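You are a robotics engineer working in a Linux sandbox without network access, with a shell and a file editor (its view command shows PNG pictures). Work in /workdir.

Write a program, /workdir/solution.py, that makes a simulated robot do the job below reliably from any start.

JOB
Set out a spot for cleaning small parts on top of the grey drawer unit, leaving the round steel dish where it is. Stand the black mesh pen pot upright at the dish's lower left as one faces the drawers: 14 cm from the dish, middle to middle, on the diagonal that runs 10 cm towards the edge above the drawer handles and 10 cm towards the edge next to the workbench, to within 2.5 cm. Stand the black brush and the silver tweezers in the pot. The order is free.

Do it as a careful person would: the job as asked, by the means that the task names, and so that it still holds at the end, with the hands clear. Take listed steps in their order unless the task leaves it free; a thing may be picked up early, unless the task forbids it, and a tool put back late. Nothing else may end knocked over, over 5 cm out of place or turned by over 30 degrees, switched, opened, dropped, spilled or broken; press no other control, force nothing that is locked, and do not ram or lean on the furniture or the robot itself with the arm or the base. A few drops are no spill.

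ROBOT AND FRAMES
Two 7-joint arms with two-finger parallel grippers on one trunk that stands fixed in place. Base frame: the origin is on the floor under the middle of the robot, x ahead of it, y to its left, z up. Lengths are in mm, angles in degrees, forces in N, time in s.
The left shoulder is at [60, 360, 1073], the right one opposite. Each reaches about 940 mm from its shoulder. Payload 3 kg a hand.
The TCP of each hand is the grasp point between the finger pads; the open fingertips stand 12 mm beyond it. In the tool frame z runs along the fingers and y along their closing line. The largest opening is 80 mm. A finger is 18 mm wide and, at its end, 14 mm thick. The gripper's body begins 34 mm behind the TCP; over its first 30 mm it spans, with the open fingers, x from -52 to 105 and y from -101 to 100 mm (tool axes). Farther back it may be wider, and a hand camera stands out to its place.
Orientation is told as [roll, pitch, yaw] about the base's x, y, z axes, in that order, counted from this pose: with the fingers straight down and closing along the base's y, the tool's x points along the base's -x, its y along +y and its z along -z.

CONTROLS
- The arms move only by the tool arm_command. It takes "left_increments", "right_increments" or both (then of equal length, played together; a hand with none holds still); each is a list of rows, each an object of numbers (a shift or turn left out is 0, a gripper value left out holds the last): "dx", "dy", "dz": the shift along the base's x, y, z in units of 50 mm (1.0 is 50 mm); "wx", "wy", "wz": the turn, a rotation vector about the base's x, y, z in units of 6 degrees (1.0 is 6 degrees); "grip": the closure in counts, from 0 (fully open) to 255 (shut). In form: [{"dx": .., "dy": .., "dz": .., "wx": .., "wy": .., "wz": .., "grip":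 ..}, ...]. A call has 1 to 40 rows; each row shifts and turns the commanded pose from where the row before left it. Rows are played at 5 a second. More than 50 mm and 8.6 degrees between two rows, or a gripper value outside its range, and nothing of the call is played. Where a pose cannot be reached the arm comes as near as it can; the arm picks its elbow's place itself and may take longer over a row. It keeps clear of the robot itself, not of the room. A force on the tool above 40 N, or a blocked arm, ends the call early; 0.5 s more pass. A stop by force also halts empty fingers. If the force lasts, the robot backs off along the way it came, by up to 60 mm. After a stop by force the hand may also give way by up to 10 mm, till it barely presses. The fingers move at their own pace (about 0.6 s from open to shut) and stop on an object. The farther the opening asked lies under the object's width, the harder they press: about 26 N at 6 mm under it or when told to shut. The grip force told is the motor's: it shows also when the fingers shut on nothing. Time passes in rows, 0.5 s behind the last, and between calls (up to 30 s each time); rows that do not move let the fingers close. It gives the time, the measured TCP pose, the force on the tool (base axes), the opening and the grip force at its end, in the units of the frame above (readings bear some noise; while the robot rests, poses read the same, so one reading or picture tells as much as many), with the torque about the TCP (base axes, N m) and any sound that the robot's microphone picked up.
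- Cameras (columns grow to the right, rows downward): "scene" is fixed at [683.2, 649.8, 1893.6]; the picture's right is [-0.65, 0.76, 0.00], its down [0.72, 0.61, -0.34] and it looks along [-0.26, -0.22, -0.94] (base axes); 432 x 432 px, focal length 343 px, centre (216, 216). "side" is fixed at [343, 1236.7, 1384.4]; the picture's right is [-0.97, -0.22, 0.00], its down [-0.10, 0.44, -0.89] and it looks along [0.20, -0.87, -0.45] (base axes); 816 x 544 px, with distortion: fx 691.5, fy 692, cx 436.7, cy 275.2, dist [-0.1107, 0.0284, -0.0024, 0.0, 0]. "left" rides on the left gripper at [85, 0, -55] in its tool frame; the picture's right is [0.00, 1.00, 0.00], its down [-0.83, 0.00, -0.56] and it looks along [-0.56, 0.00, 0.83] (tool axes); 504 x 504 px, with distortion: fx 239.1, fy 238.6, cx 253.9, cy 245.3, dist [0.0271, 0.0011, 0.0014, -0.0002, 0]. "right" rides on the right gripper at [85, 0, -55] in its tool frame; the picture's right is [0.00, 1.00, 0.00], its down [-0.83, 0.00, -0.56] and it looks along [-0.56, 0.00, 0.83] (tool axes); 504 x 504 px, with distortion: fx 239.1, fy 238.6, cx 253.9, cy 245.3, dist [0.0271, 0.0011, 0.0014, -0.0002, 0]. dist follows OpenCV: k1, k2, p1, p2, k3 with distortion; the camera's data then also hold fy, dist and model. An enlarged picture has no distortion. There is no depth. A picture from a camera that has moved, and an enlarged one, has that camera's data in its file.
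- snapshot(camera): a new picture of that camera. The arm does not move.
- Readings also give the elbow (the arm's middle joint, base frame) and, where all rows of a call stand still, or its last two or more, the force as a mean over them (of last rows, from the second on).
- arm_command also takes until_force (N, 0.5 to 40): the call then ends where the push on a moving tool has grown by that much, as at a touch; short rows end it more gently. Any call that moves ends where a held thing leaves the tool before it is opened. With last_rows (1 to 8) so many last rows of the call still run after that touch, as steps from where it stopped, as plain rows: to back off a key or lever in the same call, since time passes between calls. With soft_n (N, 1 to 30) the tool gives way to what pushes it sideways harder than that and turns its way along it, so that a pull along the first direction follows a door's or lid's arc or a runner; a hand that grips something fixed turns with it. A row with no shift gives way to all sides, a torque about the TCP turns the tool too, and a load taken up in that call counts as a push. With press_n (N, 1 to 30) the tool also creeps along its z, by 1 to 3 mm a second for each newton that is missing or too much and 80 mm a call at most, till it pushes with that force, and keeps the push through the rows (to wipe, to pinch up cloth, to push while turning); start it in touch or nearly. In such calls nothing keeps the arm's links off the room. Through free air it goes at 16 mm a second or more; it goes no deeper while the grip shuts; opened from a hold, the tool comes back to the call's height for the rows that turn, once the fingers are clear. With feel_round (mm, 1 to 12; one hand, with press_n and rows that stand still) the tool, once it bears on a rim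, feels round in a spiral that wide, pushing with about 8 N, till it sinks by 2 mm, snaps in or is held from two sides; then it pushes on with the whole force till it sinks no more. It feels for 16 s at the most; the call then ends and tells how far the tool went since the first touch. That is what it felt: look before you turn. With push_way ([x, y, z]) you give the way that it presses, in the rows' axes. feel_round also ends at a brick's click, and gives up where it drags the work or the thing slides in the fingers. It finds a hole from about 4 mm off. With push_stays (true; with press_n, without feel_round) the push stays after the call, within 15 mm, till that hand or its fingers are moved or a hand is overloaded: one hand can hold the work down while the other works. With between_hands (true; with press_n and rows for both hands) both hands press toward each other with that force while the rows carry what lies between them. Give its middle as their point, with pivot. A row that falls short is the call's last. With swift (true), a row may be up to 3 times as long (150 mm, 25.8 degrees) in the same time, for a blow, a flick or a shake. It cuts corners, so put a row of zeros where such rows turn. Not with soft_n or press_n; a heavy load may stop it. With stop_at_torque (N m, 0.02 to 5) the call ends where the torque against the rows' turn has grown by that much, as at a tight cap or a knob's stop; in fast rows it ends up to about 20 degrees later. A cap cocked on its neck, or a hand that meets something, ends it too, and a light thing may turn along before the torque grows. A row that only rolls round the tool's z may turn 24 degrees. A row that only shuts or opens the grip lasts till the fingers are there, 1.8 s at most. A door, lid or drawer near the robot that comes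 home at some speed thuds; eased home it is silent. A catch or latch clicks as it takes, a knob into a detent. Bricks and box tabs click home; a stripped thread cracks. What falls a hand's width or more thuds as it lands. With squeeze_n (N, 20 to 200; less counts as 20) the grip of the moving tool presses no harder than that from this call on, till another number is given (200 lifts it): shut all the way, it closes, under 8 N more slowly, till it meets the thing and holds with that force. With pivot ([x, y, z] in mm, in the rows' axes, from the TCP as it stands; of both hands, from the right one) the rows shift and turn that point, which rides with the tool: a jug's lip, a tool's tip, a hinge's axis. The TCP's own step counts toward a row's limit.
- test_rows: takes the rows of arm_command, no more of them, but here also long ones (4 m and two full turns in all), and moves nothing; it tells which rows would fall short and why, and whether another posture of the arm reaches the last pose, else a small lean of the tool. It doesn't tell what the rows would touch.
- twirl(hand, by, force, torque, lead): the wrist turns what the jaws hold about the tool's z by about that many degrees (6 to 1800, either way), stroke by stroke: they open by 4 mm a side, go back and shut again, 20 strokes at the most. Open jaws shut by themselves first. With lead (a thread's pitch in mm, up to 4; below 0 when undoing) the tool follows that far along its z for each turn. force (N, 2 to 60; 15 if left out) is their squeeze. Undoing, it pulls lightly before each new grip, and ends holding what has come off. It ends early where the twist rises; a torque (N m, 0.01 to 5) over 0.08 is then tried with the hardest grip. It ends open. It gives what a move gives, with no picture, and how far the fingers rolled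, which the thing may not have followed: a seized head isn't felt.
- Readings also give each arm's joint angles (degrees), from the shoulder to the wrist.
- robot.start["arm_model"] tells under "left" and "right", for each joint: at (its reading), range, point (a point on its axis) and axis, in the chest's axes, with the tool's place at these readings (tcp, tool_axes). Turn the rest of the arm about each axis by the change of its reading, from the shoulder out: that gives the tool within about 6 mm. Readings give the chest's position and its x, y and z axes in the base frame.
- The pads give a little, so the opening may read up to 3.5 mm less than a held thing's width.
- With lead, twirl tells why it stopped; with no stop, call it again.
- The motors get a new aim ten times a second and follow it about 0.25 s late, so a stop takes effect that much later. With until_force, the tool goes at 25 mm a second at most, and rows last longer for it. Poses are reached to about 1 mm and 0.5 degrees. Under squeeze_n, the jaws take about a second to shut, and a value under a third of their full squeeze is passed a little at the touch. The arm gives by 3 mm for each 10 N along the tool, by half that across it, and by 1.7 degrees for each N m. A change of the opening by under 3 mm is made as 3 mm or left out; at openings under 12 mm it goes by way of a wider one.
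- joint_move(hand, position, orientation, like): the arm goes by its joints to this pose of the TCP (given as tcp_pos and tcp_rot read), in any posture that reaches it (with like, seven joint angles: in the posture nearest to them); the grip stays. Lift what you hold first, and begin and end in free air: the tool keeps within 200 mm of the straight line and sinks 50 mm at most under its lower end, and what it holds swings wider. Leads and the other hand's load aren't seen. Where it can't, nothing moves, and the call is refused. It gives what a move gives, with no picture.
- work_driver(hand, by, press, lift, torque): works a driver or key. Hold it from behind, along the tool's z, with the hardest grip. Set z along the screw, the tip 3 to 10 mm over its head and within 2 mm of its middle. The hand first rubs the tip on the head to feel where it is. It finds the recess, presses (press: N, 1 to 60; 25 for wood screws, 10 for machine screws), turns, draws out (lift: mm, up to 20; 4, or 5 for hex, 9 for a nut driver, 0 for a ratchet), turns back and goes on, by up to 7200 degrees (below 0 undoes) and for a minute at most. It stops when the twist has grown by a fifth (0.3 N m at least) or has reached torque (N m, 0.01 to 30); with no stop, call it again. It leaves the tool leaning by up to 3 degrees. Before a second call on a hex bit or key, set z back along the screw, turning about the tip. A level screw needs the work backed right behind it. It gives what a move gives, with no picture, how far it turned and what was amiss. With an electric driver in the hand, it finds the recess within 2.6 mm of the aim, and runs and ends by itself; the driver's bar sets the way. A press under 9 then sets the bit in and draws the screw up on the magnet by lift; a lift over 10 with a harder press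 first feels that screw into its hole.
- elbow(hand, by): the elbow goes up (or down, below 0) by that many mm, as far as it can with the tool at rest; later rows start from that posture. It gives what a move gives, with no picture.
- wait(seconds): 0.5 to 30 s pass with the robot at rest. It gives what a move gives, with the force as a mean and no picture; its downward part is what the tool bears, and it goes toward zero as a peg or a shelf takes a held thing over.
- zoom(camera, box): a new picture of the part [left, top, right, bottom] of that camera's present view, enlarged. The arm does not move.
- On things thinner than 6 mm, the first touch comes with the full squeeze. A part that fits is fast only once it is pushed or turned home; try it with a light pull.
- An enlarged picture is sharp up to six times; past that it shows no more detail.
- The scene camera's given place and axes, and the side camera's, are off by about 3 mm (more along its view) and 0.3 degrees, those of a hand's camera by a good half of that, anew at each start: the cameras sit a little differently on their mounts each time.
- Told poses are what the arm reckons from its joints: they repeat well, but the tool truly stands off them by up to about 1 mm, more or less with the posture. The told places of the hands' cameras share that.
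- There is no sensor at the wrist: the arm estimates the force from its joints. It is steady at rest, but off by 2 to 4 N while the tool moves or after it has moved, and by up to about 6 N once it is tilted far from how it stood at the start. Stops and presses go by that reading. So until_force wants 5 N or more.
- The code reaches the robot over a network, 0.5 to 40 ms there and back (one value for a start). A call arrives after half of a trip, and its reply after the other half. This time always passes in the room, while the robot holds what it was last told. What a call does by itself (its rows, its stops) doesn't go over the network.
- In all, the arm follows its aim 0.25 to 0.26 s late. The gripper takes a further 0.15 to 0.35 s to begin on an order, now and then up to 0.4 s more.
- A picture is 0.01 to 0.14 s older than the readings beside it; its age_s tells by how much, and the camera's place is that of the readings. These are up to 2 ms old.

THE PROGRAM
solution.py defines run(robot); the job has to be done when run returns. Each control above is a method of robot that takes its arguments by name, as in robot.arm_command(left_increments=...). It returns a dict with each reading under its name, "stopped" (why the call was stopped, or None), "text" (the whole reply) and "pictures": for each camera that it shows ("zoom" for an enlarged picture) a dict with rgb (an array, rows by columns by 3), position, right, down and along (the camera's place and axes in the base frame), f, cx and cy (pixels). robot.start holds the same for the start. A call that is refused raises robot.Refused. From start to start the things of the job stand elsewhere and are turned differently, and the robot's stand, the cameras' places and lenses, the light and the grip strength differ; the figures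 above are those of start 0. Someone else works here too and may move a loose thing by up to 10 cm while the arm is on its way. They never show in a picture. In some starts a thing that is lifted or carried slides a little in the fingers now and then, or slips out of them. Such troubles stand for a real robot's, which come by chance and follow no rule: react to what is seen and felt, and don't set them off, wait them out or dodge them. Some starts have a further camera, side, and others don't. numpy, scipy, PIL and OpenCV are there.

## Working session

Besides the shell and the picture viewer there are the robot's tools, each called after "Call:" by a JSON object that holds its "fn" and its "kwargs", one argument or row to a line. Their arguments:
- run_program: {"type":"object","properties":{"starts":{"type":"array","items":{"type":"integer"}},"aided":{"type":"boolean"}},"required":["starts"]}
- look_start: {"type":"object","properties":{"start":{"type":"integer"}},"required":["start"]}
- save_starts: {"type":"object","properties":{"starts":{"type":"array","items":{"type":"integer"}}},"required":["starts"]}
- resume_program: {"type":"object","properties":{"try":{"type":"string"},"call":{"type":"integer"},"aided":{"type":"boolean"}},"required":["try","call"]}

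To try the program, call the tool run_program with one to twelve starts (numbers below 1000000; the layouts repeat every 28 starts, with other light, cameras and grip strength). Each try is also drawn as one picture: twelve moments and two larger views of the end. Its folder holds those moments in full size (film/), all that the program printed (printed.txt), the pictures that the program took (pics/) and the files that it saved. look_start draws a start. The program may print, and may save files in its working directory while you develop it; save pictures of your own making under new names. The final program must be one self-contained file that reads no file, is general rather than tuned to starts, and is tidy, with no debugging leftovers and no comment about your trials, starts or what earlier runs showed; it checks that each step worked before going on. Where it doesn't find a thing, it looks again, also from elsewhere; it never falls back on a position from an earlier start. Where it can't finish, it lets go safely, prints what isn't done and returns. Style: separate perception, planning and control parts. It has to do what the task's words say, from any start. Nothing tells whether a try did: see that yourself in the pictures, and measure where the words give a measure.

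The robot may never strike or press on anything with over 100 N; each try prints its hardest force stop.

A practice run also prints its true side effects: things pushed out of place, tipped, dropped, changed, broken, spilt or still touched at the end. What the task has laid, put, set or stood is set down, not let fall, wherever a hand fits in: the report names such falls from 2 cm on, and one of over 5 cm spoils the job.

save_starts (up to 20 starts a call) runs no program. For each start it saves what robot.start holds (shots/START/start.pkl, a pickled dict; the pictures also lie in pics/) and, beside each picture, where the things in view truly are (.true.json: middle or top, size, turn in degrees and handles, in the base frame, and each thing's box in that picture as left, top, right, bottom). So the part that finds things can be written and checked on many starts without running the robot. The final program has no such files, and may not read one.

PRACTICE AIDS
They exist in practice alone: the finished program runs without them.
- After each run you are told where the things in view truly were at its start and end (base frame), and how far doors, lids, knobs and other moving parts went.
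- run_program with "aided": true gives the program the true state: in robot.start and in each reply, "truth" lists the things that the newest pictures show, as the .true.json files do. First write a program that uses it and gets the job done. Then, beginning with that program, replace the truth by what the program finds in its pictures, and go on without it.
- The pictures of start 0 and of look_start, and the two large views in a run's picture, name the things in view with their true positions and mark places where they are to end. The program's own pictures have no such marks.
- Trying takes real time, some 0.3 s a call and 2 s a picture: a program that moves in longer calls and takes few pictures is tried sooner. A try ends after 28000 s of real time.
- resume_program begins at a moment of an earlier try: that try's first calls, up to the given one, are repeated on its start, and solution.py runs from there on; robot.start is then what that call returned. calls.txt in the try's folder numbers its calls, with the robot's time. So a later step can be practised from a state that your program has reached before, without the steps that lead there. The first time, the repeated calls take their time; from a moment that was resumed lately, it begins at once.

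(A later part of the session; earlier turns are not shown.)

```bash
        near = middle_of(world.places[thing])
        place = find_thing(self.zoom(near, 110.0), thing, world, near, 110.0)
        if place is not None:
            world.places[thing] = place


'''
s=s.replace("    thing: object\n","    place: object\n").replace("best.thing","best.place")
s=s.replace("STICK_Z = TOP_Z + 4.0\n","STICK_Z = TOP_Z + 4.0\nENOUGH = 0.5                # the score from which a thing counts as found\nCLOSE = 30.0                # the reach of a search round a known place\n")
open('/workdir/src/1_see.py','w').write(s)
E
cat > src/2_plan.py <<'E'
# ------------------------------------------------------------------------------------------
# Planning. Costs under 1 are comfortable, and an infinite cost rules a path out.
# ------------------------------------------------------------------------------------------

PARK = {"left": make_pose([330, 380, 1180], 0), "right": make_pose([330, -380, 1180], 0)}
TRAVEL_Z, CARRY_Z = TOP_Z + 210.0, TOP_Z + 60.0
HOVER = 75.0                # height over a grip from which the hand camera first checks it
STICK_OPENINGS = (36.0, 24.0)
RIM_OPENING = 30.0
RIM_GRIP_Z = POT.rim_z - 13.0
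TIP_GAP = 1.0               # between the fingertips and the top when gripping a lying thing
DOUBTFUL = 20.0             # the cost of a path that the arm's model cannot follow
NO_LOAD = np.zeros((0, 4))


@dataclass
class Plan:
    """A way to a first pose of work (route), the poses of the work, and the posture after it."""
    side: str
    route: np.ndarray
    work: np.ndarray
    joints: np.ndarray
    cost: float
    choice: object = None


@dataclass(frozen=True)
class Pinch:
    """A grip on a lying stick, this far from its head."""
    along: float
    pitch: float
    flipped: bool = False
    opening: float = STICK_OPENINGS[0]

    def pose(self, stick):
        pose = make_pose(stick.head + self.along * stick.axis,
                         stick.heading + (0 if self.flipped else 180), self.pitch)
        tips = to_base(pose, np.array([[-9.0, 0, 12], [9.0, 0, 12]]))
        return shifted(pose, UP * (TOP_Z + TIP_GAP - tips[:, 2].min()))


@dataclass(frozen=True)
class RimGrip:
    """A grip on the pot's wall from above, at this bearing from its middle."""
    around: float
    flipped: bool
    opening: float = RIM_OPENING

    def pose(self, pot):
        position = at_height(pot, RIM_GRIP_Z) + POT_WALL_RADIUS * direction(self.around)
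        return make_pose(position, self.around + (90 if self.flipped else -90))


def shortfall(value, wanted, needed):
    """A cost that is 0 from the wanted value up, 1 at the needed one and infinite below."""
    return np.where(value < needed, np.inf, np.clip((wanted - value) / (wanted - needed), 0, 1) ** 2)


def subdivide(paths, shift, turn):
    """The poses along straight legs between waypoints, no more than a shift and a turn apart."""
    legs = []
    for start, end in zip(np.moveaxis(paths[..., :-1, :], -2, 0),
                          np.moveaxis(paths[..., 1:, :], -2, 0)):
        span = end - start
        count = max(np.linalg.norm(span[..., :3], axis=-1).max() / shift,
                    np.linalg.norm(span[..., 3:], axis=-1).max() / turn, 1)
        shares = np.linspace(0, 1, int(np.ceil(count)) + 1)[1:, None]
        legs.append(start[..., None, :] + shares * span[..., None, :])
    return np.concatenate(legs, axis=-2)


def column_distance(beside, above):
    """Distance from an upright solid, given how far points lie beside it and above it."""
    return np.where((beside > 0) & (above > 0), np.hypot(beside, above), np.maximum(beside, above))


def room_distance(world, points):
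    """Distance of points from the wall behind the unit and the equipment on the bench."""
    local = world.top.local(points)
    gear = column_distance(world.gear(local), points[..., 2] - BENCH_GEAR_Z)
    return np.minimum(local[..., 0] + TOP_HALF[0] + WALL_GAP, gear)


def things_distance(world, points, ignore=()):
    """Distance of points from the things on the top."""
    z = points[..., 2]
    gaps = [np.full(z.shape, 1e3)]
    if world.dish is not None:
        gaps.append(column_distance(distance(points, world.dish) - DISH.radius, z - DISH.rim_z))
    if world.pot is not None and POT not in ignore:
        wall = np.abs(distance(points, world.pot) - POT_WALL_RADIUS) - 2.0
        gaps.append(column_distance(wall, z - POT.rim_z))
        gaps += [segment_distance(points, stick.head, stick.foot) - stick.kind.width / 2
                 for stick in world.standing if stick.kind not in ignore]
    for stick in world.lying:
        if stick.kind not in ignore:
            beside = segment_distance(points[..., :2], stick.head[:2], stick.foot[:2])
            gaps.append(column_distance(beside - stick.kind.width / 2,
                                        z - TOP_Z - stick.kind.height))
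    return np.min(gaps, axis=0)


def stick_load(pose, stick):
    """Balls in the tool frame that cover a stick gripped at this pose, from head to foot."""
    points = to_tool(pose, stick.points())
    return np.column_stack([points, np.full(len(points), stick.kind.width / 2)])


def pot_load(pose, pot):
    """Balls in the tool frame that cover the foot of the pot gripped at this pose."""
    ring = at_height(pot, TOP_Z + 4) + (POT.radius - 4) * direction(np.arange(0.0, 360, 30))
    return np.column_stack([to_tool(pose, ring), np.full(len(ring), 4.0)])


def holding_pose(point, place, yaw, pitch):
    """The pose of this orientation that brings a point of the tool frame to a place."""
    pose = make_pose(place, yaw, pitch)
    return shifted(pose, -tool_axes(pose) @ point)


def settled(kind, pose, load, pot):
    """How a stick let go at this pose comes to lean on the pot's rim, relative to the pot."""
    head, foot = to_base(pose, load[[0, -1], :3]) - at_height(pot, 0)
    rest = at_height(direction(bearing(head - foot / 2)) * (POT_WALL_RADIUS - 4), POT.rim_z)
    return Stick(kind, foot + kind.length * (rest - foot) / np.linalg.norm(rest - foot), foot)


class Planner:
    """Chooses among candidate poses the ones that an arm reaches with the most room to spare.

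    Some variety in the costs makes it choose differently after a step has failed repeatedly.
    """

    def __init__(self, world, arms, variety=0.0):
        self.world, self.arms, self.variety = world, arms, variety
        self.random = np.random.default_rng(int(100 * variety))

    def supposing(self, places):
        """A planner for the case that things stand at these places."""
        return Planner(replace(self.world, places={**self.world.places, **places}), self.arms)

    def after(self, plan):
        """A planner for the moment at which this plan has been carried out."""
        arm = replace(self.arms[plan.side], pose=plan.work[-1], joints=plan.joints)
        return Planner(self.world, {**self.arms, plan.side: arm})

    # -- rating ------------------------------------------------------------------------

    def hand_cost(self, poses, opening, load=NO_LOAD, ignore=()):
        """How closely the hand and its load pass the room and the things, for each path."""
        balls = np.vstack([HAND_BALLS, finger_balls(opening), load])
        points = to_base(poses, balls[:, :3])
        room = (room_distance(self.world, points) - balls[:, 3]).min(axis=(-1, -2))
        things = (things_distance(self.world, points, ignore) - balls[:, 3]).min(axis=(-1, -2))
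        floor = (points[..., 2] - balls[:, 3])[..., :len(HAND_BALLS)].min(axis=(-1, -2)) - TOP_Z
        return 2 * shortfall(room, 55, 8) + 2 * shortfall(things, 14, 2) + shortfall(floor, 12, 4)

    def arm_cost(self, side, poses, ignore=()):
        """How near the arm comes to its limits, the room and the other arm; and its last posture."""
        arm = self.arms[side]
        other = next(state for name, state in self.arms.items() if name != side).balls()
        other = other[other[:, 3] > 20]
        joints, axes = np.tile(arm.joints, (len(poses), 1)), tool_axes(poses)
        postures, misses, links = [], [], []
        for i in range(poses.shape[1]):
            joints, miss, centres = arm.chain.follow(joints, poses[:, i, :3], axes[:, i])
            postures.append(joints)
            misses.append(miss)
            links.append(centres[:, :MOVING_LINKS])
        postures, links = np.stack(postures, 1), np.stack(links, 1)
        low, high = arm.chain.limits.T
        slack = np.minimum(postures - low, high - postures).min(axis=(1, 2))
        reach = shortfall(slack, 20, 3) + 2 * shortfall(postures[..., 3].min(axis=1), 70, 36)
        reach = np.where(np.max(misses, axis=0) > 3, DOUBTFUL, np.minimum(reach, DOUBTFUL))
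        radii = LINK_RADII[:MOVING_LINKS]
        room = np.minimum.reduce([room_distance(self.world, links), links[..., 2] - TOP_Z,
                                  things_distance(self.world, links, ignore)])
        room = (room - radii).min(axis=(1, 2))
        moving = np.concatenate([links, to_base(poses, np.array([[0, 0, -80.0]]))], axis=2)
        apart = np.linalg.norm(moving[..., None, :] - other[:, :3], axis=-1) - other[:, 3]
        apart = (apart.min(axis=3) - np.append(radii, 110)).min(axis=(1, 2))
        travel = np.abs(np.diff(postures, axis=1)).sum(axis=(1, 2))
        return reach + travel / 1000 + 2 * shortfall(room, 60, 15) + shortfall(apart, 100, 0), joints

    def route_cost(self, route, opening, load, ignore):
        """The hand's cost on a route, and how badly a load would fall along it."""
        poses = subdivide(route, 20, 8)
        away = np.linalg.norm(poses[:, :3] - route[0, :3], axis=1) > 25
        poses = np.vstack([poses[away], route[-1]])
        cost = self.hand_cost(poses, opening, load, ignore)
        if len(load):
            points = to_base(poses, load[:, :3])
            middle, height = points.mean(axis=1), points[..., 2].min(axis=1) - TOP_Z
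            spread = 40 + np.clip(height, 0, None) / 3
            edge = np.clip(1 - self.world.top.inset(middle) / spread, 0, 3)
            dish = np.clip(1 - (distance(middle, self.world.dish) - DISH.radius) / spread, 0, 1.5)
            cost += shortfall(height.min(), 20, 2) + (edge + dish / 2 + height / 400).sum() / 8
        return cost

    def routes(self, side, targets, loaded):
        """Ways from the present pose to each target, turning either way round, and their targets."""
        start, shoulder = self.arms[side].pose, self.arms[side].chain.shoulder
        hub = shoulder + 480 * direction(bearing(self.world.top.centre - shoulder[:2]))
        found = []
        for index, target in enumerate(targets):
            change = wrap(target[3] - start[3])
            for turn in [change] + [change - 360 * np.sign(change)] * int(abs(change) > 30):
                end = np.array([*target[:3], start[3] + turn, *target[4:]])
                ways = []
                for height in (TRAVEL_Z, CARRY_Z)[:1 + loaded]:
                    rise, over = (shifted(p, UP * max(height - p[2], 0)) for p in (start, end))
                    ways.append([start, rise, (2 * rise + over) / 3, (rise + 2 * over) / 3, over, end])
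                    if height == TRAVEL_Z:
                        via = at_height(hub, (rise[2] + over[2]) / 2)
                        ways.append([start, rise, [*via, *start[3:]], [*via, *end[3:]], over, end])
                    else:
                        stops = (end[:3] - 90 * direction(end[3]), (start[:3] + end[:3]) / 2,
                                 (start[:3] + at_height(self.world.top.centre, 0)) / 2)
                        ways += [[start, rise, [*stop[:2], rise[2], end[3], *start[4:]],
                                  [*stop[:2], *over[2:]], over, end] for stop in stops]
                if distance(start, end) < 120 and abs(turn) < 45:
                    ways.append(np.linspace(start, end, 6))
                found += [(index, np.array(way)) for way in ways]
        return np.array([i for i, _ in found]), np.array([way for _, way in found])

    def choose(self, sides, works, costs, opening, load=NO_LOAD, ignore=(), limit=DOUBTFUL,
               choices=None, batch=32):
        """Plans for the candidate works (each some poses in a row), the best first."""
        works = np.array(works, float)
        if len(works) == 0:
            return []
        dense = subdivide(np.concatenate([works[:, :1], works], axis=1), 20, 10)
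        costs = costs + self.hand_cost(dense, opening, load, ignore)
        costs += self.variety * self.random.random(len(costs))
        ranked = [i for i in np.argsort(costs, kind="stable") if np.isfinite(costs[i])]
        plans = []
        for first in range(0, len(ranked), batch):
            chosen = np.array(ranked[first:first + batch])
            for side in sides:
                which, routes = self.routes(side, works[chosen, 0], len(load) > 0)
                which = chosen[which]
                tails = works[which].copy()
                tails[..., 3] += routes[:, -1:, 3] - tails[:, :1, 3]
                paths = subdivide(np.concatenate([routes, tails], axis=1), 70, 18)
                total, joints = self.arm_cost(side, paths, ignore)
                total += costs[which]
                for i in np.argsort(total)[:24 + 12 * len(load)]:
                    if total[i] < limit:
                        cost = total[i] + self.route_cost(routes[i], opening, load, ignore)
                        plans.append(Plan(side, routes[i, 1:], tails[i], joints[i], cost,
                                          choices and choices[which[i]]))
            plans = sorted((plan for plan in plans if plan.cost < limit), key=lambda p: p.cost)
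            if plans and plans[0].cost < costs[chosen[-1]] + (2.5 if len(load) else 0.8):
                break
        return plans

    def picks(self, thing, grips, costs, sequel):
        """Plans for grips on a thing, rated together with the best of what has to follow."""
        place, rated = self.world.places[thing], []
        for opening in {grip.opening for grip in grips}:
            some = [i for i, grip in enumerate(grips) if grip.opening == opening]
            poses = np.array([grips[i].pose(place) for i in some])
            works = np.stack([shifted(poses, UP * HOVER), poses], axis=1)
            rated += [plan for side in SIDES for plan in self.choose(
                [side], works, np.array(costs)[some], opening, ignore={thing} - {POT},
                choices=[grips[i] for i in some])]
        rated.sort(key=lambda plan: plan.cost)
        plans, tried = [], Counter()
        for plan in rated:
            if tried[plan.side, plan.choice] or tried[plan.side] >= 2 + 3 * (not plans):
                continue
            if plans and plan.cost > rated[0].cost + 1.5:
                break
            tried.update([plan.side, (plan.side, plan.choice)])
            following = sequel(self.after(plan), plan.side, plan.work[-1]) if sequel else [plan]
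            if following:
                plans.append((plan.cost + following[0].cost / 2, plan))
        return [plan for _, plan in sorted(plans, key=lambda pair: pair[0])]

    # -- moves -------------------------------------------------------------------------

    def park(self, side):
        spots = [[shifted(PARK[side], [dx, 0, 0])] for dx in (0, 50)]
        return self.choose([side], spots, np.array([0, 0.5]), self.arms[side].opening, limit=np.inf)

    def look(self, spot, height=300.0):
        """Poses that give a hand camera a view of this spot from nearly above."""
        works, costs = [], []
        for yaw, pitch, back in product(np.arange(-180.0, 180, 30), (25.0, 10.0, -10.0), (0, 15)):
            slant = np.radians(25.0 - pitch + back)
            eye = at_height(spot, TOP_Z + height) + direction(yaw) * height * np.tan(slant)
            works.append([holding_pose(HAND_CAMERA, eye, yaw + 180, pitch)])
            costs.append(2 * slant)
        return self.choose(SIDES, works, np.array(costs), STICK_OPENINGS[0])

    # -- the pot -----------------------------------------------------------------------

    def pot_pick(self, target):
        """Grips on the pot's rim from which the same arm can also set it down at the target."""
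        def carry(planner, side, pose):
            return planner.pot_carry(side, pot_load(pose, self.world.pot), target)

        grips = [RimGrip(*option) for option in product(np.arange(0.0, 360, 20), (False, True))]
        return self.picks(POT, grips, np.zeros(len(grips)), carry)

    def pot_carry(self, side, load, target):
        """Low ways for the held pot to the target, round or else over what lies between."""
        start, middle = self.arms[side].pose, load[:, :3].mean(axis=0)
        here, there = at_height(to_base(start, middle[None])[0], TOP_Z + 4), at_height(target, TOP_Z + 4)
        across = direction(bearing(there - here) + 90)
        paths, costs = [], []
        for turn, lift, aside in product(np.arange(-150.0, 151, 30), (12.0, 28.0, 42.0),
                                         (0, -60, 60, -120, 120, -180, 180)):
            via = (here + there) / 2 + aside * across
            if aside and self.world.top.inset(via) < POT.radius + 10:
                continue
            spots = [(here + UP * lift, 0), (via + UP * lift, turn / 2),
                     (there + UP * lift, turn), (there, turn)]
            paths.append([start] + [holding_pose(middle, spot, start[3] + by, 0) for spot, by in spots])
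            costs.append(abs(turn) / 300 + abs(aside) / 300 + (lift - 12) / 15)
        paths = np.array(paths)
        total, joints = self.arm_cost(side, subdivide(paths, 60, 15), (POT,))
        total += costs + self.hand_cost(subdivide(paths[:, 1:], 15, 8), 0.0, load, (POT,))
        return [Plan(side, paths[i, 1:4], paths[i, 3:], joints[i], total[i])
                for i in np.argsort(total)[:6] if total[i] < DOUBTFUL]

    def spare_spot(self):
        """A free spot near the pot where it is out of the way."""
        world = self.world
        spots = world.top.base(list(product(np.arange(-100.0, 221, 20), np.arange(-180.0, 181, 20))))
        room = np.min([distance(spots[:, None], stick.points()).min(axis=1) for stick in world.lying]
                      + [distance(spots, world.dish) + 60], axis=0)
        return spots[np.argmax(np.minimum(room, 200) - distance(spots, world.pot) / 10)]

    # -- the sticks --------------------------------------------------------------------

    def head_pick(self, kind):
        """Slanted grips on a stick's head, from which the same hand can stand it in the pot."""
        def insert(planner, side, pose):
            return planner.insertions(side, kind, stick_load(pose, self.world.places[kind]))

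        grips = [Pinch(kind.grip_at, pitch) for pitch in (35.0, 40.0, 30.0, 25.0)]
        return self.picks(kind, grips, [abs(grip.pitch - 35) / 20 for grip in grips], insert)

    def any_pick(self, kind, with_sequel=True):
        """Any grips on a stick that are good enough to lay it somewhere handier."""
        def lay(planner, side, pose):
            return planner.lay_down(side, kind, pose, stick_load(pose, self.world.places[kind]))

        grips = [Pinch(*option) for option in product(
            np.linspace(14, kind.length - 14, 5), (0.0, -15.0, 15.0, 30.0, 42.0), (False, True),
            STICK_OPENINGS)]
        costs = [abs(grip.along - kind.length / 2) / 150 + abs(grip.pitch) / 100
                 + (STICK_OPENINGS[0] - grip.opening) / 15 for grip in grips]
        return self.picks(kind, grips, costs, lay if with_sequel else None)

    def in_the_way(self, stick):
        """Whether the pot cannot be set at its goal, or would keep the hands from this stick."""
        gap = distance(stick.points(), self.world.goal).min() - POT.radius
        if gap > 120:
            return False
        plans = self.supposing({POT: self.world.goal}).any_pick(stick.kind, with_sequel=False)
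        return gap < 20 or not plans or plans[0].cost > 2.5

    def lay_down(self, side, kind, grip, load):
        """Free spots where the held stick can be laid so that its head is easy to take."""
        world, middle = self.world, load[:, :3].mean(axis=0)
        rest_z = to_base(grip, middle[None])[0, 2]
        heading = bearing(tool_axes(grip) @ (load[-1, :3] - load[0, :3]))
        sticks = [Stick.lying(kind, world.top.base([front, left]), aim) for front, left, aim in product(
            np.arange(-150.0, 201, 50), np.arange(-150.0, 151, 50), np.arange(0.0, 360, 30))]
        sticks = [s for s in sticks if distance(s.points(), world.goal).min() > POT.radius + 45]
        regrips = np.array([Pinch(kind.grip_at, 35.0).pose(stick) for stick in sticks])[:, None]
        wrists = to_base(regrips[:, 0], np.array([[0, 0, -200.0]]))[:, 0]
        stretch = np.min([np.abs(distance(wrists, arm.chain.shoulder) - 480)
                          for arm in self.arms.values()], axis=0)
        costs = stretch / 150 + 3 * self.supposing({POT: world.goal}).hand_cost(
            regrips, STICK_OPENINGS[0], ignore=(kind,))
        handy = np.flatnonzero(costs < 2)
        ends = np.array([holding_pose(middle, at_height(sticks[i].centre, rest_z),
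                                      grip[3] + sticks[i].heading - heading, grip[5])
                         for i in handy]).reshape(-1, 6)
        works = np.stack([shifted(ends, UP * 40), ends], axis=1)
        return self.choose([side], works, costs[handy] + distance(ends, grip) / 600,
                           STICK_OPENINGS[0], load, (kind,))

    def insertions(self, side, kind, load):
        """Ways to slide the held stick into the pot until its foot is on the pot's floor."""
        world, foot = self.world, load[-1, :3]
        axis = (foot - load[0, :3]) / np.linalg.norm(foot - load[0, :3])
        upright = -np.degrees(np.arctan2(axis[0], axis[2]))
        works, costs = [], []
        for yaw, lean, aside in product(np.arange(-180.0, 180, 15), (18.0, 10.0, 26.0),
                                        (0.0, -14.0, 14.0) if world.potted else (0.0,)):
            spot = at_height(world.pot, POT_FLOOR_Z + 3) + aside * direction(yaw + 90) \
                - direction(yaw) * 48 * np.tan(np.radians(lean))
            end = holding_pose(foot, spot, yaw, upright + lean)
            along = tool_axes(end) @ axis
            entry = shifted(end, along * (POT.rim_z + 40 - POT_FLOOR_Z) / along[2])
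            shaft = to_base(end, np.linspace(load[0, :3], foot, 16))
            gap = min([segment_distance(shaft, s.head, s.foot).min() for s in world.standing] + [30])
            works.append([entry, end])
            costs.append(abs(lean - 18) / 30 + max(20 - gap, 0) / 5)
        return self.choose([side], works, np.array(costs), kind.width + 10, load, KINDS)


E
cat > src/3_control.py <<'E'
# ------------------------------------------------------------------------------------------
# Control
# ------------------------------------------------------------------------------------------

FAST, CARRY, SLOW, FEEL = (45.0, 8.0), (25.0, 6.0), (12.0, 3.0), (2.0, 1.0)    # mm, degrees a row
MAX_ROWS = 40
TOUCH_FORCE = 7.0
EMPTY = 1.2                 # shut fingers that read a smaller opening hold nothing
PLACED = 11.0               # the pot is set down again when it is farther than this from its goal
MAX_STEPS = 24


class Setback(Exception):
    """A step did not work; the job goes on from a new look at the things."""


class Body:
    """The robot's arms and cameras, with their latest readings."""

    def __init__(self, robot):
        self.robot = robot
        self.reading = start = robot.start
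        self.chains = {side: Chain(start["arm_model"][side], start["chest position"],
                                   start["chest axes"]) for side in SIDES}
        self.trail = []                     # the poses passed since the last grip

    def pose(self, side):
        turn = Rotation.from_euler("xyz", self.reading[side + "_tcp_rot"], degrees=True)
        return np.array([*self.reading[side + "_tcp_pos"], *turn.as_euler("ZXY", degrees=True)])

    def opening(self, side):
        return float(self.reading[side + "_opening"])

    def arms(self):
        return {side: ArmState(self.chains[side], self.pose(side),
                               np.array(self.reading[side + "_joint angles"], float),
                               self.opening(side)) for side in SIDES}

    def path(self, side, waypoints, pace):
        """The poses from the present one through the waypoints, a row apart."""
        start, waypoints = self.pose(side), np.array(waypoints, float)
        waypoints[:, 3] -= 360 * np.round((waypoints[0, 3] - start[3]) / 360)
        corners = np.vstack([start, waypoints])
        distinct = np.abs(np.diff(corners, axis=0)).max(axis=1) > 0.05
        distinct[-1] = True
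        return np.vstack([start, subdivide(corners[np.append(True, distinct)], *pace)])

    @staticmethod
    def rows(poses):
        axes = tool_axes(poses)
        turns = Rotation.from_matrix(axes[1:] @ np.swapaxes(axes[:-1], 1, 2)).as_rotvec(degrees=True)
        steps = np.hstack([np.diff(poses[:, :3], axis=0) / 50, turns / 6])
        return [dict(zip(("dx", "dy", "dz", "wx", "wy", "wz"), map(float, step))) for step in steps]

    def reaches(self, side, waypoints):
        rows = self.rows(self.path(side, waypoints, (110.0, 25.0)))
        try:
            return "every row is in reach" in self.robot.test_rows(**{side + "_increments": rows})["text"]
        except self.robot.Refused:
            return False

    def play(self, side, rows, **options):
        """Plays rows and tells why they were stopped, if they were."""
        for first in range(0, len(rows), MAX_ROWS):
            self.reading = self.robot.arm_command(
                **{side + "_increments": rows[first:first + MAX_ROWS]}, **options)
            if self.reading["stopped"]:
                return self.reading["stopped"]
        return None

    def travel(self, side, waypoints, pace, opening=None, **options):
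        """Goes through the waypoints, and tells why it was stopped and how far short it is."""
        poses = self.path(side, waypoints, pace)
        rows = self.rows(poses)
        if opening is not None:
            rows[0]["grip"] = grip_counts(opening)
        stopped = self.play(side, rows, **options)
        offsets = poses - self.pose(side)
        offsets[:, 3] = wrap(offsets[:, 3])
        self.trail += list(poses[1:np.linalg.norm(offsets, axis=1).argmin() + 1])
        return stopped, float(np.linalg.norm(offsets[-1, :3]))

    def move(self, side, waypoints, pace=FAST, opening=None):
        """Moves through free air; it is a setback if the hand does not arrive."""
        stopped, short = self.travel(side, waypoints, pace, opening)
        if stopped or short > 8:
            raise Setback(f"the {side} hand did not arrive ({stopped or 'it fell short'})")

    def rise(self, side, by, pace=CARRY):
        self.move(side, [shifted(self.pose(side), UP * by)], pace)

    def feel(self, side, target, pace=FEEL):
        """Moves gently to the target or to a touch, and tells how far short it stopped."""
        return self.travel(side, [target], pace, until_force=TOUCH_FORCE)[1]

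    def grip(self, side, opening):
        self.play(side, [{"grip": grip_counts(opening)}])
        self.trail = [self.pose(side)]

    def retrace(self, side):
        """Goes back along the way that the hand has come since its last grip."""
        way = np.array(self.trail[::-1])
        way[:, 3] = np.unwrap(way[:, 3], period=360)
        end = way[-1]
        way[:, 2] = np.maximum(way[:, 2], end[2] + 10)
        self.move(side, way, CARRY)
        self.feel(side, end)

    def snapshot(self, camera):
        return self.robot.snapshot(camera=camera)["pictures"][camera]

    def zoom(self, camera, box):
        return self.robot.zoom(camera=camera, box=[int(edge) for edge in box])["pictures"]["zoom"]


def grip_counts(opening):
    return int(round(255 * (1 - np.clip(opening / FULL_OPENING, 0, 1))))


class Job:
    """Does whatever step is still missing, looking anew before each one."""

    def __init__(self, robot):
        self.body = Body(robot)
        self.eyes = Eyes(self.body)
        self.world = None
        self.holding = None                 # the side that has a thing in its fingers
        self.handled = None                 # the stick that last left the top, and how it may stand
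        self.lost = set()
        self.failures = 0                   # steps in a row that did not work
        self.shifts = Counter()             # how often each thing was moved only to make room

    @property
    def planner(self):
        return Planner(self.world, self.body.arms(), 0.5 * max(self.failures - 1, 0))

    # -- the course of the job ---------------------------------------------------------

    def run(self):
        if self.find_room():
            for remaining in range(MAX_STEPS, -1, -1):
                try:
                    self.survey()
                    step = self.next_step()
                    if step is None or not remaining:
                        break
                    step()
                    self.failures = 0
                except (Setback, self.body.robot.Refused) as setback:
                    print("Setback:", setback)
                    self.failures += 1
                    self.let_go()
        for item in self.undone():
            print("Not done:", item)

    def next_step(self):
        world, planner = self.world, self.planner
        if world.pot is None or world.dish is None:
            return None
        if distance(world.pot, world.goal) > PLACED:
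            for stick in world.lying:
                if self.shifts[stick.kind] < 3 and planner.in_the_way(stick):
                    plan = self.usable(planner.any_pick(stick.kind))
                    if plan:
                        return partial(self.lay_handier, stick.kind, plan)
            return partial(self.move_pot, world.goal)
        for stick in world.lying:
            plan = self.usable(planner.head_pick(stick.kind), 2.5 + 2 * self.shifts[stick.kind])
            if plan:
                return partial(self.stand_in_pot, stick.kind, plan)
        for stick in world.lying:
            plan = self.usable(planner.any_pick(stick.kind))
            if plan:
                return partial(self.lay_handier, stick.kind, plan)
        if self.shifts[POT] < 2 and any(planner.in_the_way(stick) for stick in world.lying):
            self.shifts[POT] += 1
            return partial(self.move_pot, planner.spare_spot())
        return None

    def undone(self):
        world = self.world
        if world is None:
            return ["the drawer unit was not found, so nothing was touched"]
        items = [f"the {thing.name} was not found" for thing in (DISH, POT) if thing not in world.places]
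        if not items and distance(world.pot, world.goal) > GOAL_TOLERANCE:
            items.append(f"the pot is {distance(world.pot, world.goal):.0f} mm from its place")
        return items + [f"the {kind.name} could not be stood in the pot"
                        for kind in KINDS if kind not in world.potted]

    def usable(self, plans, limit=np.inf):
        """The best of the plans that the robot itself finds in reach."""
        for plan in plans[:10]:
            if plan.cost < limit and self.body.reaches(plan.side, np.vstack([plan.route, plan.work])):
                return plan
        return None

    def need(self, plans, purpose):
        plan = self.usable(plans)
        if plan is None:
            raise Setback(f"there is no clear way to {purpose}")
        return plan

    # -- looking -----------------------------------------------------------------------

    def find_room(self):
        """Finds the top, first as the arms stand and then with the arms drawn back."""
        eyes, pictures = self.eyes, self.body.robot.start["pictures"]
        views = [eyes.view(pictures[camera]) for camera in ("scene", *SIDES)]
        self.world = eyes.find_room(views)
        if self.world is None:
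            for side in SIDES:
                self.body.travel(side, [shifted(self.body.pose(side), [-80, 0, 60])], CARRY)
        else:
            self.park()
        views = [eyes.snapshot(camera) for camera in ("scene", *SIDES)] + views
        self.world = eyes.find_room(views) or self.world
        return self.world is not None

    def park(self):
        """Draws both arms back from the top, as far as there is a way."""
        body = self.body
        for side, attempt in product(SIDES, range(3)):
            if np.abs(body.pose(side) - PARK[side]).max() > 60:
                plan = self.usable(self.planner.park(side))
                if plan:
                    body.travel(side, plan.route, FAST)
                else:
                    body.travel(side, [shifted(body.pose(side), UP * 70)], CARRY)

    def survey(self):
        """Finds everything anew: from above, and what is not seen there with a hand camera."""
        eyes, world = self.eyes, self.world
        self.park()
        before, eyes.mouth = eyes.mouth, None
        missing = eyes.survey(world, (DISH, POT))
        filled_up = before is not None and eyes.mouth is not None \
            and changed_area(before, eyes.mouth) > 80
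        if self.handled and filled_up:
            world.potted[self.handled.kind] = self.handled
        sticks = [kind for kind in (BRUSH, TWEEZERS) if kind not in {*world.potted, *self.lost}]
        missing += eyes.survey(world, sticks)
        self.handled = None
        for spot in product((150, -130), (-130, 130)):
            plan = missing and self.usable(self.planner.look(world.top.base(spot)))
            if plan:
                self.body.move(plan.side, plan.route)
                missing = eyes.search(plan.side, world, missing, world.top.base(spot))
                self.park()
        self.lost.update(missing)

    # -- gripping and letting go -------------------------------------------------------

    def pick(self, thing, plan):
        """Closes in on a thing while the hand camera corrects the grip, and takes hold."""
        body, world, side, grip = self.body, self.world, plan.side, plan.choice
        body.move(side, plan.route, opening=grip.opening)
        for height in (35.0 if thing is POT else 22.0, 0.0, None):
            if not self.eyes.refine(side, world, thing):
                raise Setback(f"the {thing.name} is no longer where it was")
            if height is None:
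                break
            pose = grip.pose(world.places[thing])
            if np.isinf(self.planner.hand_cost(pose[None], grip.opening, ignore={thing} - {POT})):
                raise Setback(f"there is no room for the fingers at the {thing.name}")
            if height:
                body.move(side, [shifted(pose, UP * height)], CARRY)
            elif body.feel(side, pose) > 2.5:
                raise Setback(f"the fingers met something over the {thing.name}")
            taken = world.places[thing]
        body.grip(side, 0)
        self.holding = side
        self.check_hold(thing)
        return (pot_load if thing is POT else stick_load)(body.pose(side), taken)

    def check_hold(self, thing):
        if self.body.opening(self.holding) < EMPTY:
            raise Setback(f"the {thing.name} is not in the fingers")

    def release(self, opening, rise):
        side, self.holding = self.holding, None
        self.body.grip(side, opening)
        self.body.travel(side, [shifted(self.body.pose(side), rise)], CARRY)

    def let_go(self):
        """After a setback, puts what is still held back where it was taken, and opens the hand."""
        if self.holding is None:
            return
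        try:
            if self.body.opening(self.holding) > EMPTY:
                self.body.retrace(self.holding)
        except (Setback, self.body.robot.Refused) as setback:
            print("Setback:", setback)
        self.release(STICK_OPENINGS[1], UP * 50)

    # -- the steps ---------------------------------------------------------------------

    def move_pot(self, target):
        body, world = self.body, self.world
        plan = self.need(self.planner.pot_pick(target), "the pot's rim")
        side, from_dish = plan.side, target - world.dish
        load = self.pick(POT, plan)
        self.eyes.glance(world, DISH)
        plan = self.need(self.planner.pot_carry(side, load, world.dish + from_dish), "carry the pot")
        turn = Rotation.from_euler("z", plan.work[-1, 3] - body.pose(side)[3], degrees=True)
        body.move(side, plan.route[:1], SLOW)
        body.move(side, plan.route[1:], CARRY)
        self.check_hold(POT)
        if body.feel(side, shifted(plan.work[-1], -2 * UP)) > 14:
            raise Setback("the pot met something over its place")
        world.places[POT] = world.dish + from_dish
        world.potted = {kind: Stick(kind, turn.apply(stick.head), turn.apply(stick.foot))
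                        for kind, stick in world.potted.items()}
        self.release(RIM_OPENING - 6, UP * 70)

    def stand_in_pot(self, kind, plan):
        body, world, side = self.body, self.world, plan.side
        load = self.pick(kind, plan)
        plan = self.need(self.planner.insertions(side, kind, load), "the pot's mouth")
        entry, end = plan.work
        self.handled = settled(kind, end, load, world.pot)
        body.rise(side, 25, SLOW)
        body.move(side, plan.route, CARRY)
        body.move(side, [entry + 0.22 * (end - entry)], SLOW)
        self.check_hold(kind)
        pot = self.eyes.rim_below(side, world)
        if pot is None:
            raise Setback("the pot is no longer where it was")
        end, world.places[POT] = shifted(end, at_height(pot - world.pot, 0)), pot
        body.move(side, [end + 0.76 * (entry - plan.work[1])], SLOW)
        if body.feel(side, end, (5.0, 1.0)) > 14 and body.feel(side, end) > 14:
            raise Setback(f"the {kind.name} met something in the pot")
        self.check_hold(kind)
        del world.places[kind]
        self.release(kind.width + 10, UP * 20 - 50 * tool_axes(end)[:, 2])

    def lay_handier(self, kind, plan):
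        body, side = self.body, plan.side
        load = self.pick(kind, plan)
        plan = self.need(self.planner.lay_down(side, kind, body.pose(side), load),
                         f"lay the {kind.name} down")
        body.rise(side, 25, SLOW)
        body.move(side, np.vstack([plan.route, shifted(plan.work[-1], UP * 12)]), CARRY)
        self.check_hold(kind)
        if body.feel(side, plan.work[-1]) > 10:
            raise Setback(f"the {kind.name} met something over its place")
        self.shifts[kind] += 1
        self.world.places[kind] = Stick(kind, *to_base(plan.work[-1], load[[0, -1], :3]))
        self.release(STICK_OPENINGS[1], UP * 60)


def run(robot):
    Job(robot).run()
E
sed -i 's/^FULL_OPENING = 80.0$/FULL_OPENING = 80.0\nHAND_CAMERA = np.array([85.0, 0.0, -55.0])/' src/0_head.py
cat src/0_head.py src/1_see.py src/2_plan.py src/3_control.py > solution.py; python -c "import solution"; wc -l solution.py
```

```text
1468 solution.py
```

```bash
cd /workdir && cat src/0_head.py
```

```text
"""Stand the pen pot beside the steel dish, then stand the tweezers and the brush in it.

Perception finds the unit's top and the things on it by matching their shapes in pictures.
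Planning rates whole hand paths for reach and clearance. Control plays the chosen paths,
checks each step and repeats what did not work. Lengths are in mm, angles in degrees.
"""
from collections import Counter
from copy import copy
from dataclasses import dataclass, field, replace
from functools import cache, partial
from itertools import product

import cv2
import numpy as np
from scipy import ndimage, optimize
from scipy.spatial.transform import Rotation

# ------------------------------------------------------------------------------------------
# The things and the job
# ------------------------------------------------------------------------------------------

TOP_Z = 800.0
TOP_HALF = np.array([300.0, 260.0])         # half depth and half width of the unit's top
WALL_GAP = 15.0                             # at least this much lies between the top and the wall
BENCH_GEAR_Z = TOP_Z + 200.0                # equipment on the workbench reaches this high
DISH_FLOOR_RADIUS, POT_WALL_RADIUS = 54.0, 38.0
POT_FLOOR_Z, POT_BAND_Z = TOP_Z + 7.0, TOP_Z + 12.0
GOAL_OFFSET = np.array([100.0, 100.0])      # from the dish: towards the handles, towards the bench
GOAL_TOLERANCE = 25.0
UP = np.array([0.0, 0.0, 1.0])


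@dataclass(frozen=True)
class Round:
    """A round thing that stands on the top."""
    name: str
    radius: float
    rim_z: float


@dataclass(frozen=True)
class Kind:
    """A long thin thing that is to stand in the pot."""
    name: str
    length: float
    width: float
    height: float
    grip_at: float                          # from the end that goes up


DISH = Round("dish", 64.0, TOP_Z + 30.0)
POT = Round("pot", 40.0, TOP_Z + 98.0)
TWEEZERS = Kind("tweezers", 120.0, 10.0, 6.0, 17.0)
BRUSH = Kind("brush", 126.0, 13.0, 19.0, 16.0)
KINDS = (TWEEZERS, BRUSH)


@dataclass
class Stick:
    """The tweezers or the brush, from the end that goes up (joint, bristles) to the other."""
    kind: Kind
    head: np.ndarray
    foot: np.ndarray

    @classmethod
    def lying(cls, kind, centre, heading):
        middle, half = at_height(centre, TOP_Z + 3.0), direction(heading) * kind.length / 2
        return cls(kind, middle - half, middle + half)

    @property
    def centre(self):
        return (self.head + self.foot)[:2] / 2

    @property
    def axis(self):
        return (self.foot - self.head) / np.linalg.norm(self.foot - self.head)

    @property
    def heading(self):
        return bearing(self.axis)

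    def points(self, count=9):
        return np.linspace(self.head, self.foot, count)

    def __add__(self, shift):
        return Stick(self.kind, self.head + at_height(shift, 0), self.foot + at_height(shift, 0))


@dataclass
class Top:
    """The unit's top. Its own coordinates run towards the handles and towards the bench."""
    centre: np.ndarray
    heading: float

    @property
    def axes(self):
        return direction(np.array([self.heading, self.heading - 90]))[:, :2]

    def local(self, points):
        return (np.asarray(points)[..., :2] - self.centre) @ self.axes.T

    def base(self, local):
        return self.centre + np.asarray(local) @ self.axes

    def inset(self, points):
        """How far the points lie inside the top's edge."""
        return (TOP_HALF - np.abs(self.local(points))).min(axis=-1)


@dataclass
class World:
    """What is known of the things at present."""
    top: Top
    gear: object                                # distance from the equipment on the bench
    places: dict = field(default_factory=dict)  # Round -> its middle, Kind -> Stick on the top
    potted: dict = field(default_factory=dict)  # Kind -> Stick, relative to the pot's axis

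    @property
    def dish(self):
        return self.places.get(DISH)

    @property
    def pot(self):
        return self.places.get(POT)

    @property
    def goal(self):
        return self.dish + GOAL_OFFSET @ self.top.axes

    @property
    def lying(self):
        return [self.places[kind] for kind in KINDS if kind in self.places]

    @property
    def standing(self):
        return [stick + self.pot for stick in self.potted.values()]

    def outlines(self, but):
        """Sets of points whose hulls cover the things in a picture, one thing left out."""
        ring, parts = direction(np.arange(0.0, 360, 20)), []
        for thing, place in self.places.items():
            if thing is but:
                continue
            if thing in KINDS:
                ends = product((place.head, place.foot), (TOP_Z, TOP_Z + thing.height))
                parts.append(np.vstack([at_height(end, z) + 12 * ring for end, z in ends]))
            else:
                parts.append(np.vstack([at_height(place, z) + (thing.radius + 3) * ring
                                        for z in (TOP_Z, thing.rim_z)]))
        return parts


def middle_of(place):
    return place.centre if isinstance(place, Stick) else place


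def direction(heading):
    angle = np.radians(heading)
    return np.stack([np.cos(angle), np.sin(angle), np.zeros_like(angle)], axis=-1)


def bearing(vector):
    return float(np.degrees(np.arctan2(vector[1], vector[0])))


def wrap(angle):
    return (angle + 180.0) % 360.0 - 180.0


def at_height(points, z):
    flat = np.asarray(points, float)[..., :2]
    return np.concatenate([flat, np.full(flat.shape[:-1] + (1,), float(z))], axis=-1)


def distance(a, b):
    return np.linalg.norm(np.asarray(a)[..., :2] - np.asarray(b)[..., :2], axis=-1)


def segment_distance(points, start, end):
    span = end - start
    share = np.clip((points - start) @ span / max(span @ span, 1e-9), 0, 1)
    return np.linalg.norm(points - start - share[..., None] * span, axis=-1)


# ------------------------------------------------------------------------------------------
# The robot's geometry. A pose is [x, y, z, yaw, tilt, pitch]: pitch is about the closing
# line (above 0 lifts the hand camera), tilt is about the level line across it.
# ------------------------------------------------------------------------------------------

SIDES = ("left", "right")
FINGERS_DOWN = np.diag([-1.0, 1.0, -1.0])
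FULL_OPENING = 80.0
HAND_CAMERA = np.array([85.0, 0.0, -55.0])

# Balls [x, y, z, radius] in the tool frame that cover the hand, its camera and the wrist.
HAND_BALLS = np.array(
    [[x, y, -40, 6] for x in (-15, 15) for y in np.linspace(-95, 95, 9)]
    + [[0, y, -72, 30] for y in (-72, -36, 0, 36, 72)]
    + [[-47, y, z, 5] for y in (-11, 11) for z in (-48, -74)]
    + [[55, 0, -80, 9], [94, 0, -62, 22], [0, -72, -115, 32], [0, 72, -120, 36]]
    + [[0, 0, z, 52] for z in (-140, -200, -260)], float)


def finger_balls(opening):
    return np.array([[x, side * (opening / 2 + out), z, 4]
                     for side in (-1, 1) for x in (-5, 5)
                     for out, z in ((4, 8), (10, 8), (10, -8), (22, -28))], float)


def tool_axes(poses):
    poses = np.asarray(poses, float)
    turn = Rotation.from_euler("ZXY", poses[..., 3:].reshape(-1, 3), degrees=True)
    return (turn.as_matrix() @ FINGERS_DOWN).reshape(poses.shape[:-1] + (3, 3))


def to_base(poses, points):
    """Points that ride with the tool, in the base frame, for each of the poses."""
    poses = np.asarray(poses, float)
    return poses[..., None, :3] + points @ np.swapaxes(tool_axes(poses), -1, -2)


def to_tool(pose, points):
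    return (points - pose[:3]) @ tool_axes(pose)


def make_pose(position, yaw, pitch=0.0, tilt=0.0):
    return np.array([*position, yaw, tilt, pitch], float)


def shifted(poses, by):
    moved = np.array(poses, float)
    moved[..., :3] += by
    return moved


class Chain:
    """Kinematics of one arm, for many postures at once."""

    def __init__(self, model, chest, chest_axes):
        axes = np.array(chest_axes, float)
        self.rest = np.array(model["at"], float)
        self.limits = np.array(model["range"], float)
        self.points = np.array(model["point"]) @ axes + chest
        self.axes = np.array(model["axis"]) @ axes
        self.axes /= np.linalg.norm(self.axes, axis=1, keepdims=True)
        self.tcp = np.array(model["tcp"]) @ axes + chest
        self.tool = (np.array(model["tool_axes"]) @ axes).T
        self.skews = np.array([np.cross(np.eye(3), axis) for axis in self.axes])
        self.shoulder = self.points[0]
        self.mirror = np.sign(self.axes[0, 2])      # the arms are mirror images of each other

    def forward(self, joints):
        """The TCP, the tool's axes, and each joint's point and axis."""
        angles = np.radians(joints - self.rest)[..., None, None]
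        turns = np.eye(3) + np.sin(angles) * self.skews \
            + (1 - np.cos(angles)) * (self.skews @ self.skews)
        links = np.diff(np.vstack([self.points, self.tcp]), axis=0)
        frame, point = np.eye(3), np.tile(self.shoulder, (len(joints), 1))
        points, axes = [], []
        for i in range(7):
            frame = frame @ turns[:, i]
            points.append(point)
            axes.append(frame @ self.axes[i])
            point = point + frame @ links[i]
        return point, frame @ self.tool, np.stack(points, 1), np.stack(axes, 1)

    def follow(self, joints, position, axes, rounds=3):
        """The least change of the joints that gives these tool poses, and what is missed."""
        lever = 200.0
        for _ in range(rounds):
            tcp, tool, points, spin = self.forward(joints)
            twist = np.cross(tool, axes, axis=1).sum(axis=2) / 2
            error = np.hstack([position - tcp, lever * twist])
            jacobian = np.concatenate([np.cross(spin, tcp[:, None] - points), lever * spin], 2)
            normal = np.swapaxes(jacobian, 1, 2) @ jacobian + 25.0 * np.eye(6)
            step = jacobian @ np.linalg.solve(normal, error[..., None])
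            joints = joints + np.clip(np.degrees(step[..., 0]), -20, 20)
        return joints, np.linalg.norm(error, axis=1), self.link_centres(points, spin)

    def link_centres(self, points, axes):
        """Centres of the balls (LINK_RADII) that cover the arm from the wrist to the shoulder."""
        shoulder, elbow, wrist = points[:, 0], points[:, 3], points[:, 4]
        back = axes[:, 4] * np.sign(((elbow - wrist) * axes[:, 4]).sum(axis=1, keepdims=True))
        forearm = [wrist + along * back + self.mirror * aside * axes[:, 5] for along, aside in
                   ((0, 0), (0, 84), (70, 86), (140, 72), (210, 35), (290, 0), (370, 0))]
        upper = [elbow + 55 * axes[:, 3], elbow - 55 * axes[:, 3], (2 * elbow + shoulder) / 3,
                 (elbow + 2 * shoulder) / 3, shoulder, shoulder - 150 * UP, shoulder - 280 * UP]
        return np.stack(forearm + upper, axis=1)


LINK_RADII = np.array([58, 55, 48, 48, 58, 62, 65, 68, 68, 80, 80, 110, 80, 100], float)
MOVING_LINKS = 9            # the balls of the forearm and the elbow come first


@dataclass
class ArmState:
    chain: Chain
    pose: np.ndarray
    joints: np.ndarray
    opening: float

    def balls(self):
        """Balls [x, y, z, radius] in the base frame that cover the whole arm."""
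        links = self.chain.link_centres(*self.chain.forward(self.joints[None])[2:])[0]
        hand = np.vstack([HAND_BALLS, finger_balls(self.opening)])
        return np.vstack([np.column_stack([links, LINK_RADII]),
                          np.column_stack([to_base(self.pose, hand[:, :3]), hand[:, 3]])])

    def outlines(self):
        """Sets of points in the base frame whose hulls cover the arm in a picture."""
        links = self.chain.link_centres(*self.chain.forward(self.joints[None])[2:])[0]
        spokes = np.array([p for p in product((-1, 0, 1), repeat=3) if any(p)], float)
        spokes /= np.linalg.norm(spokes, axis=1, keepdims=True)
        balls = links[:, None] + (LINK_RADII + 8)[:, None, None] * spokes
        half = self.opening / 2
        boxes = [((-32, 32), (-105, 105), (-130, -36)), ((-58, 58), (-58, 58), (-270, -100))]
        for side in (-1, 1):
            boxes += [((-10, 10), (side * half, side * (half + 15)), (-12, 13)),
                      ((-11, 11), (side * (half + 6), side * (half + 34)), (-40, -10))]
        parts = [to_base(self.pose, np.array(list(product(*(np.linspace(*span, 5) for span in box)))))
                 for box in boxes]
        return parts + [np.vstack(pair) for pair in zip(balls, balls[1:])]
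```

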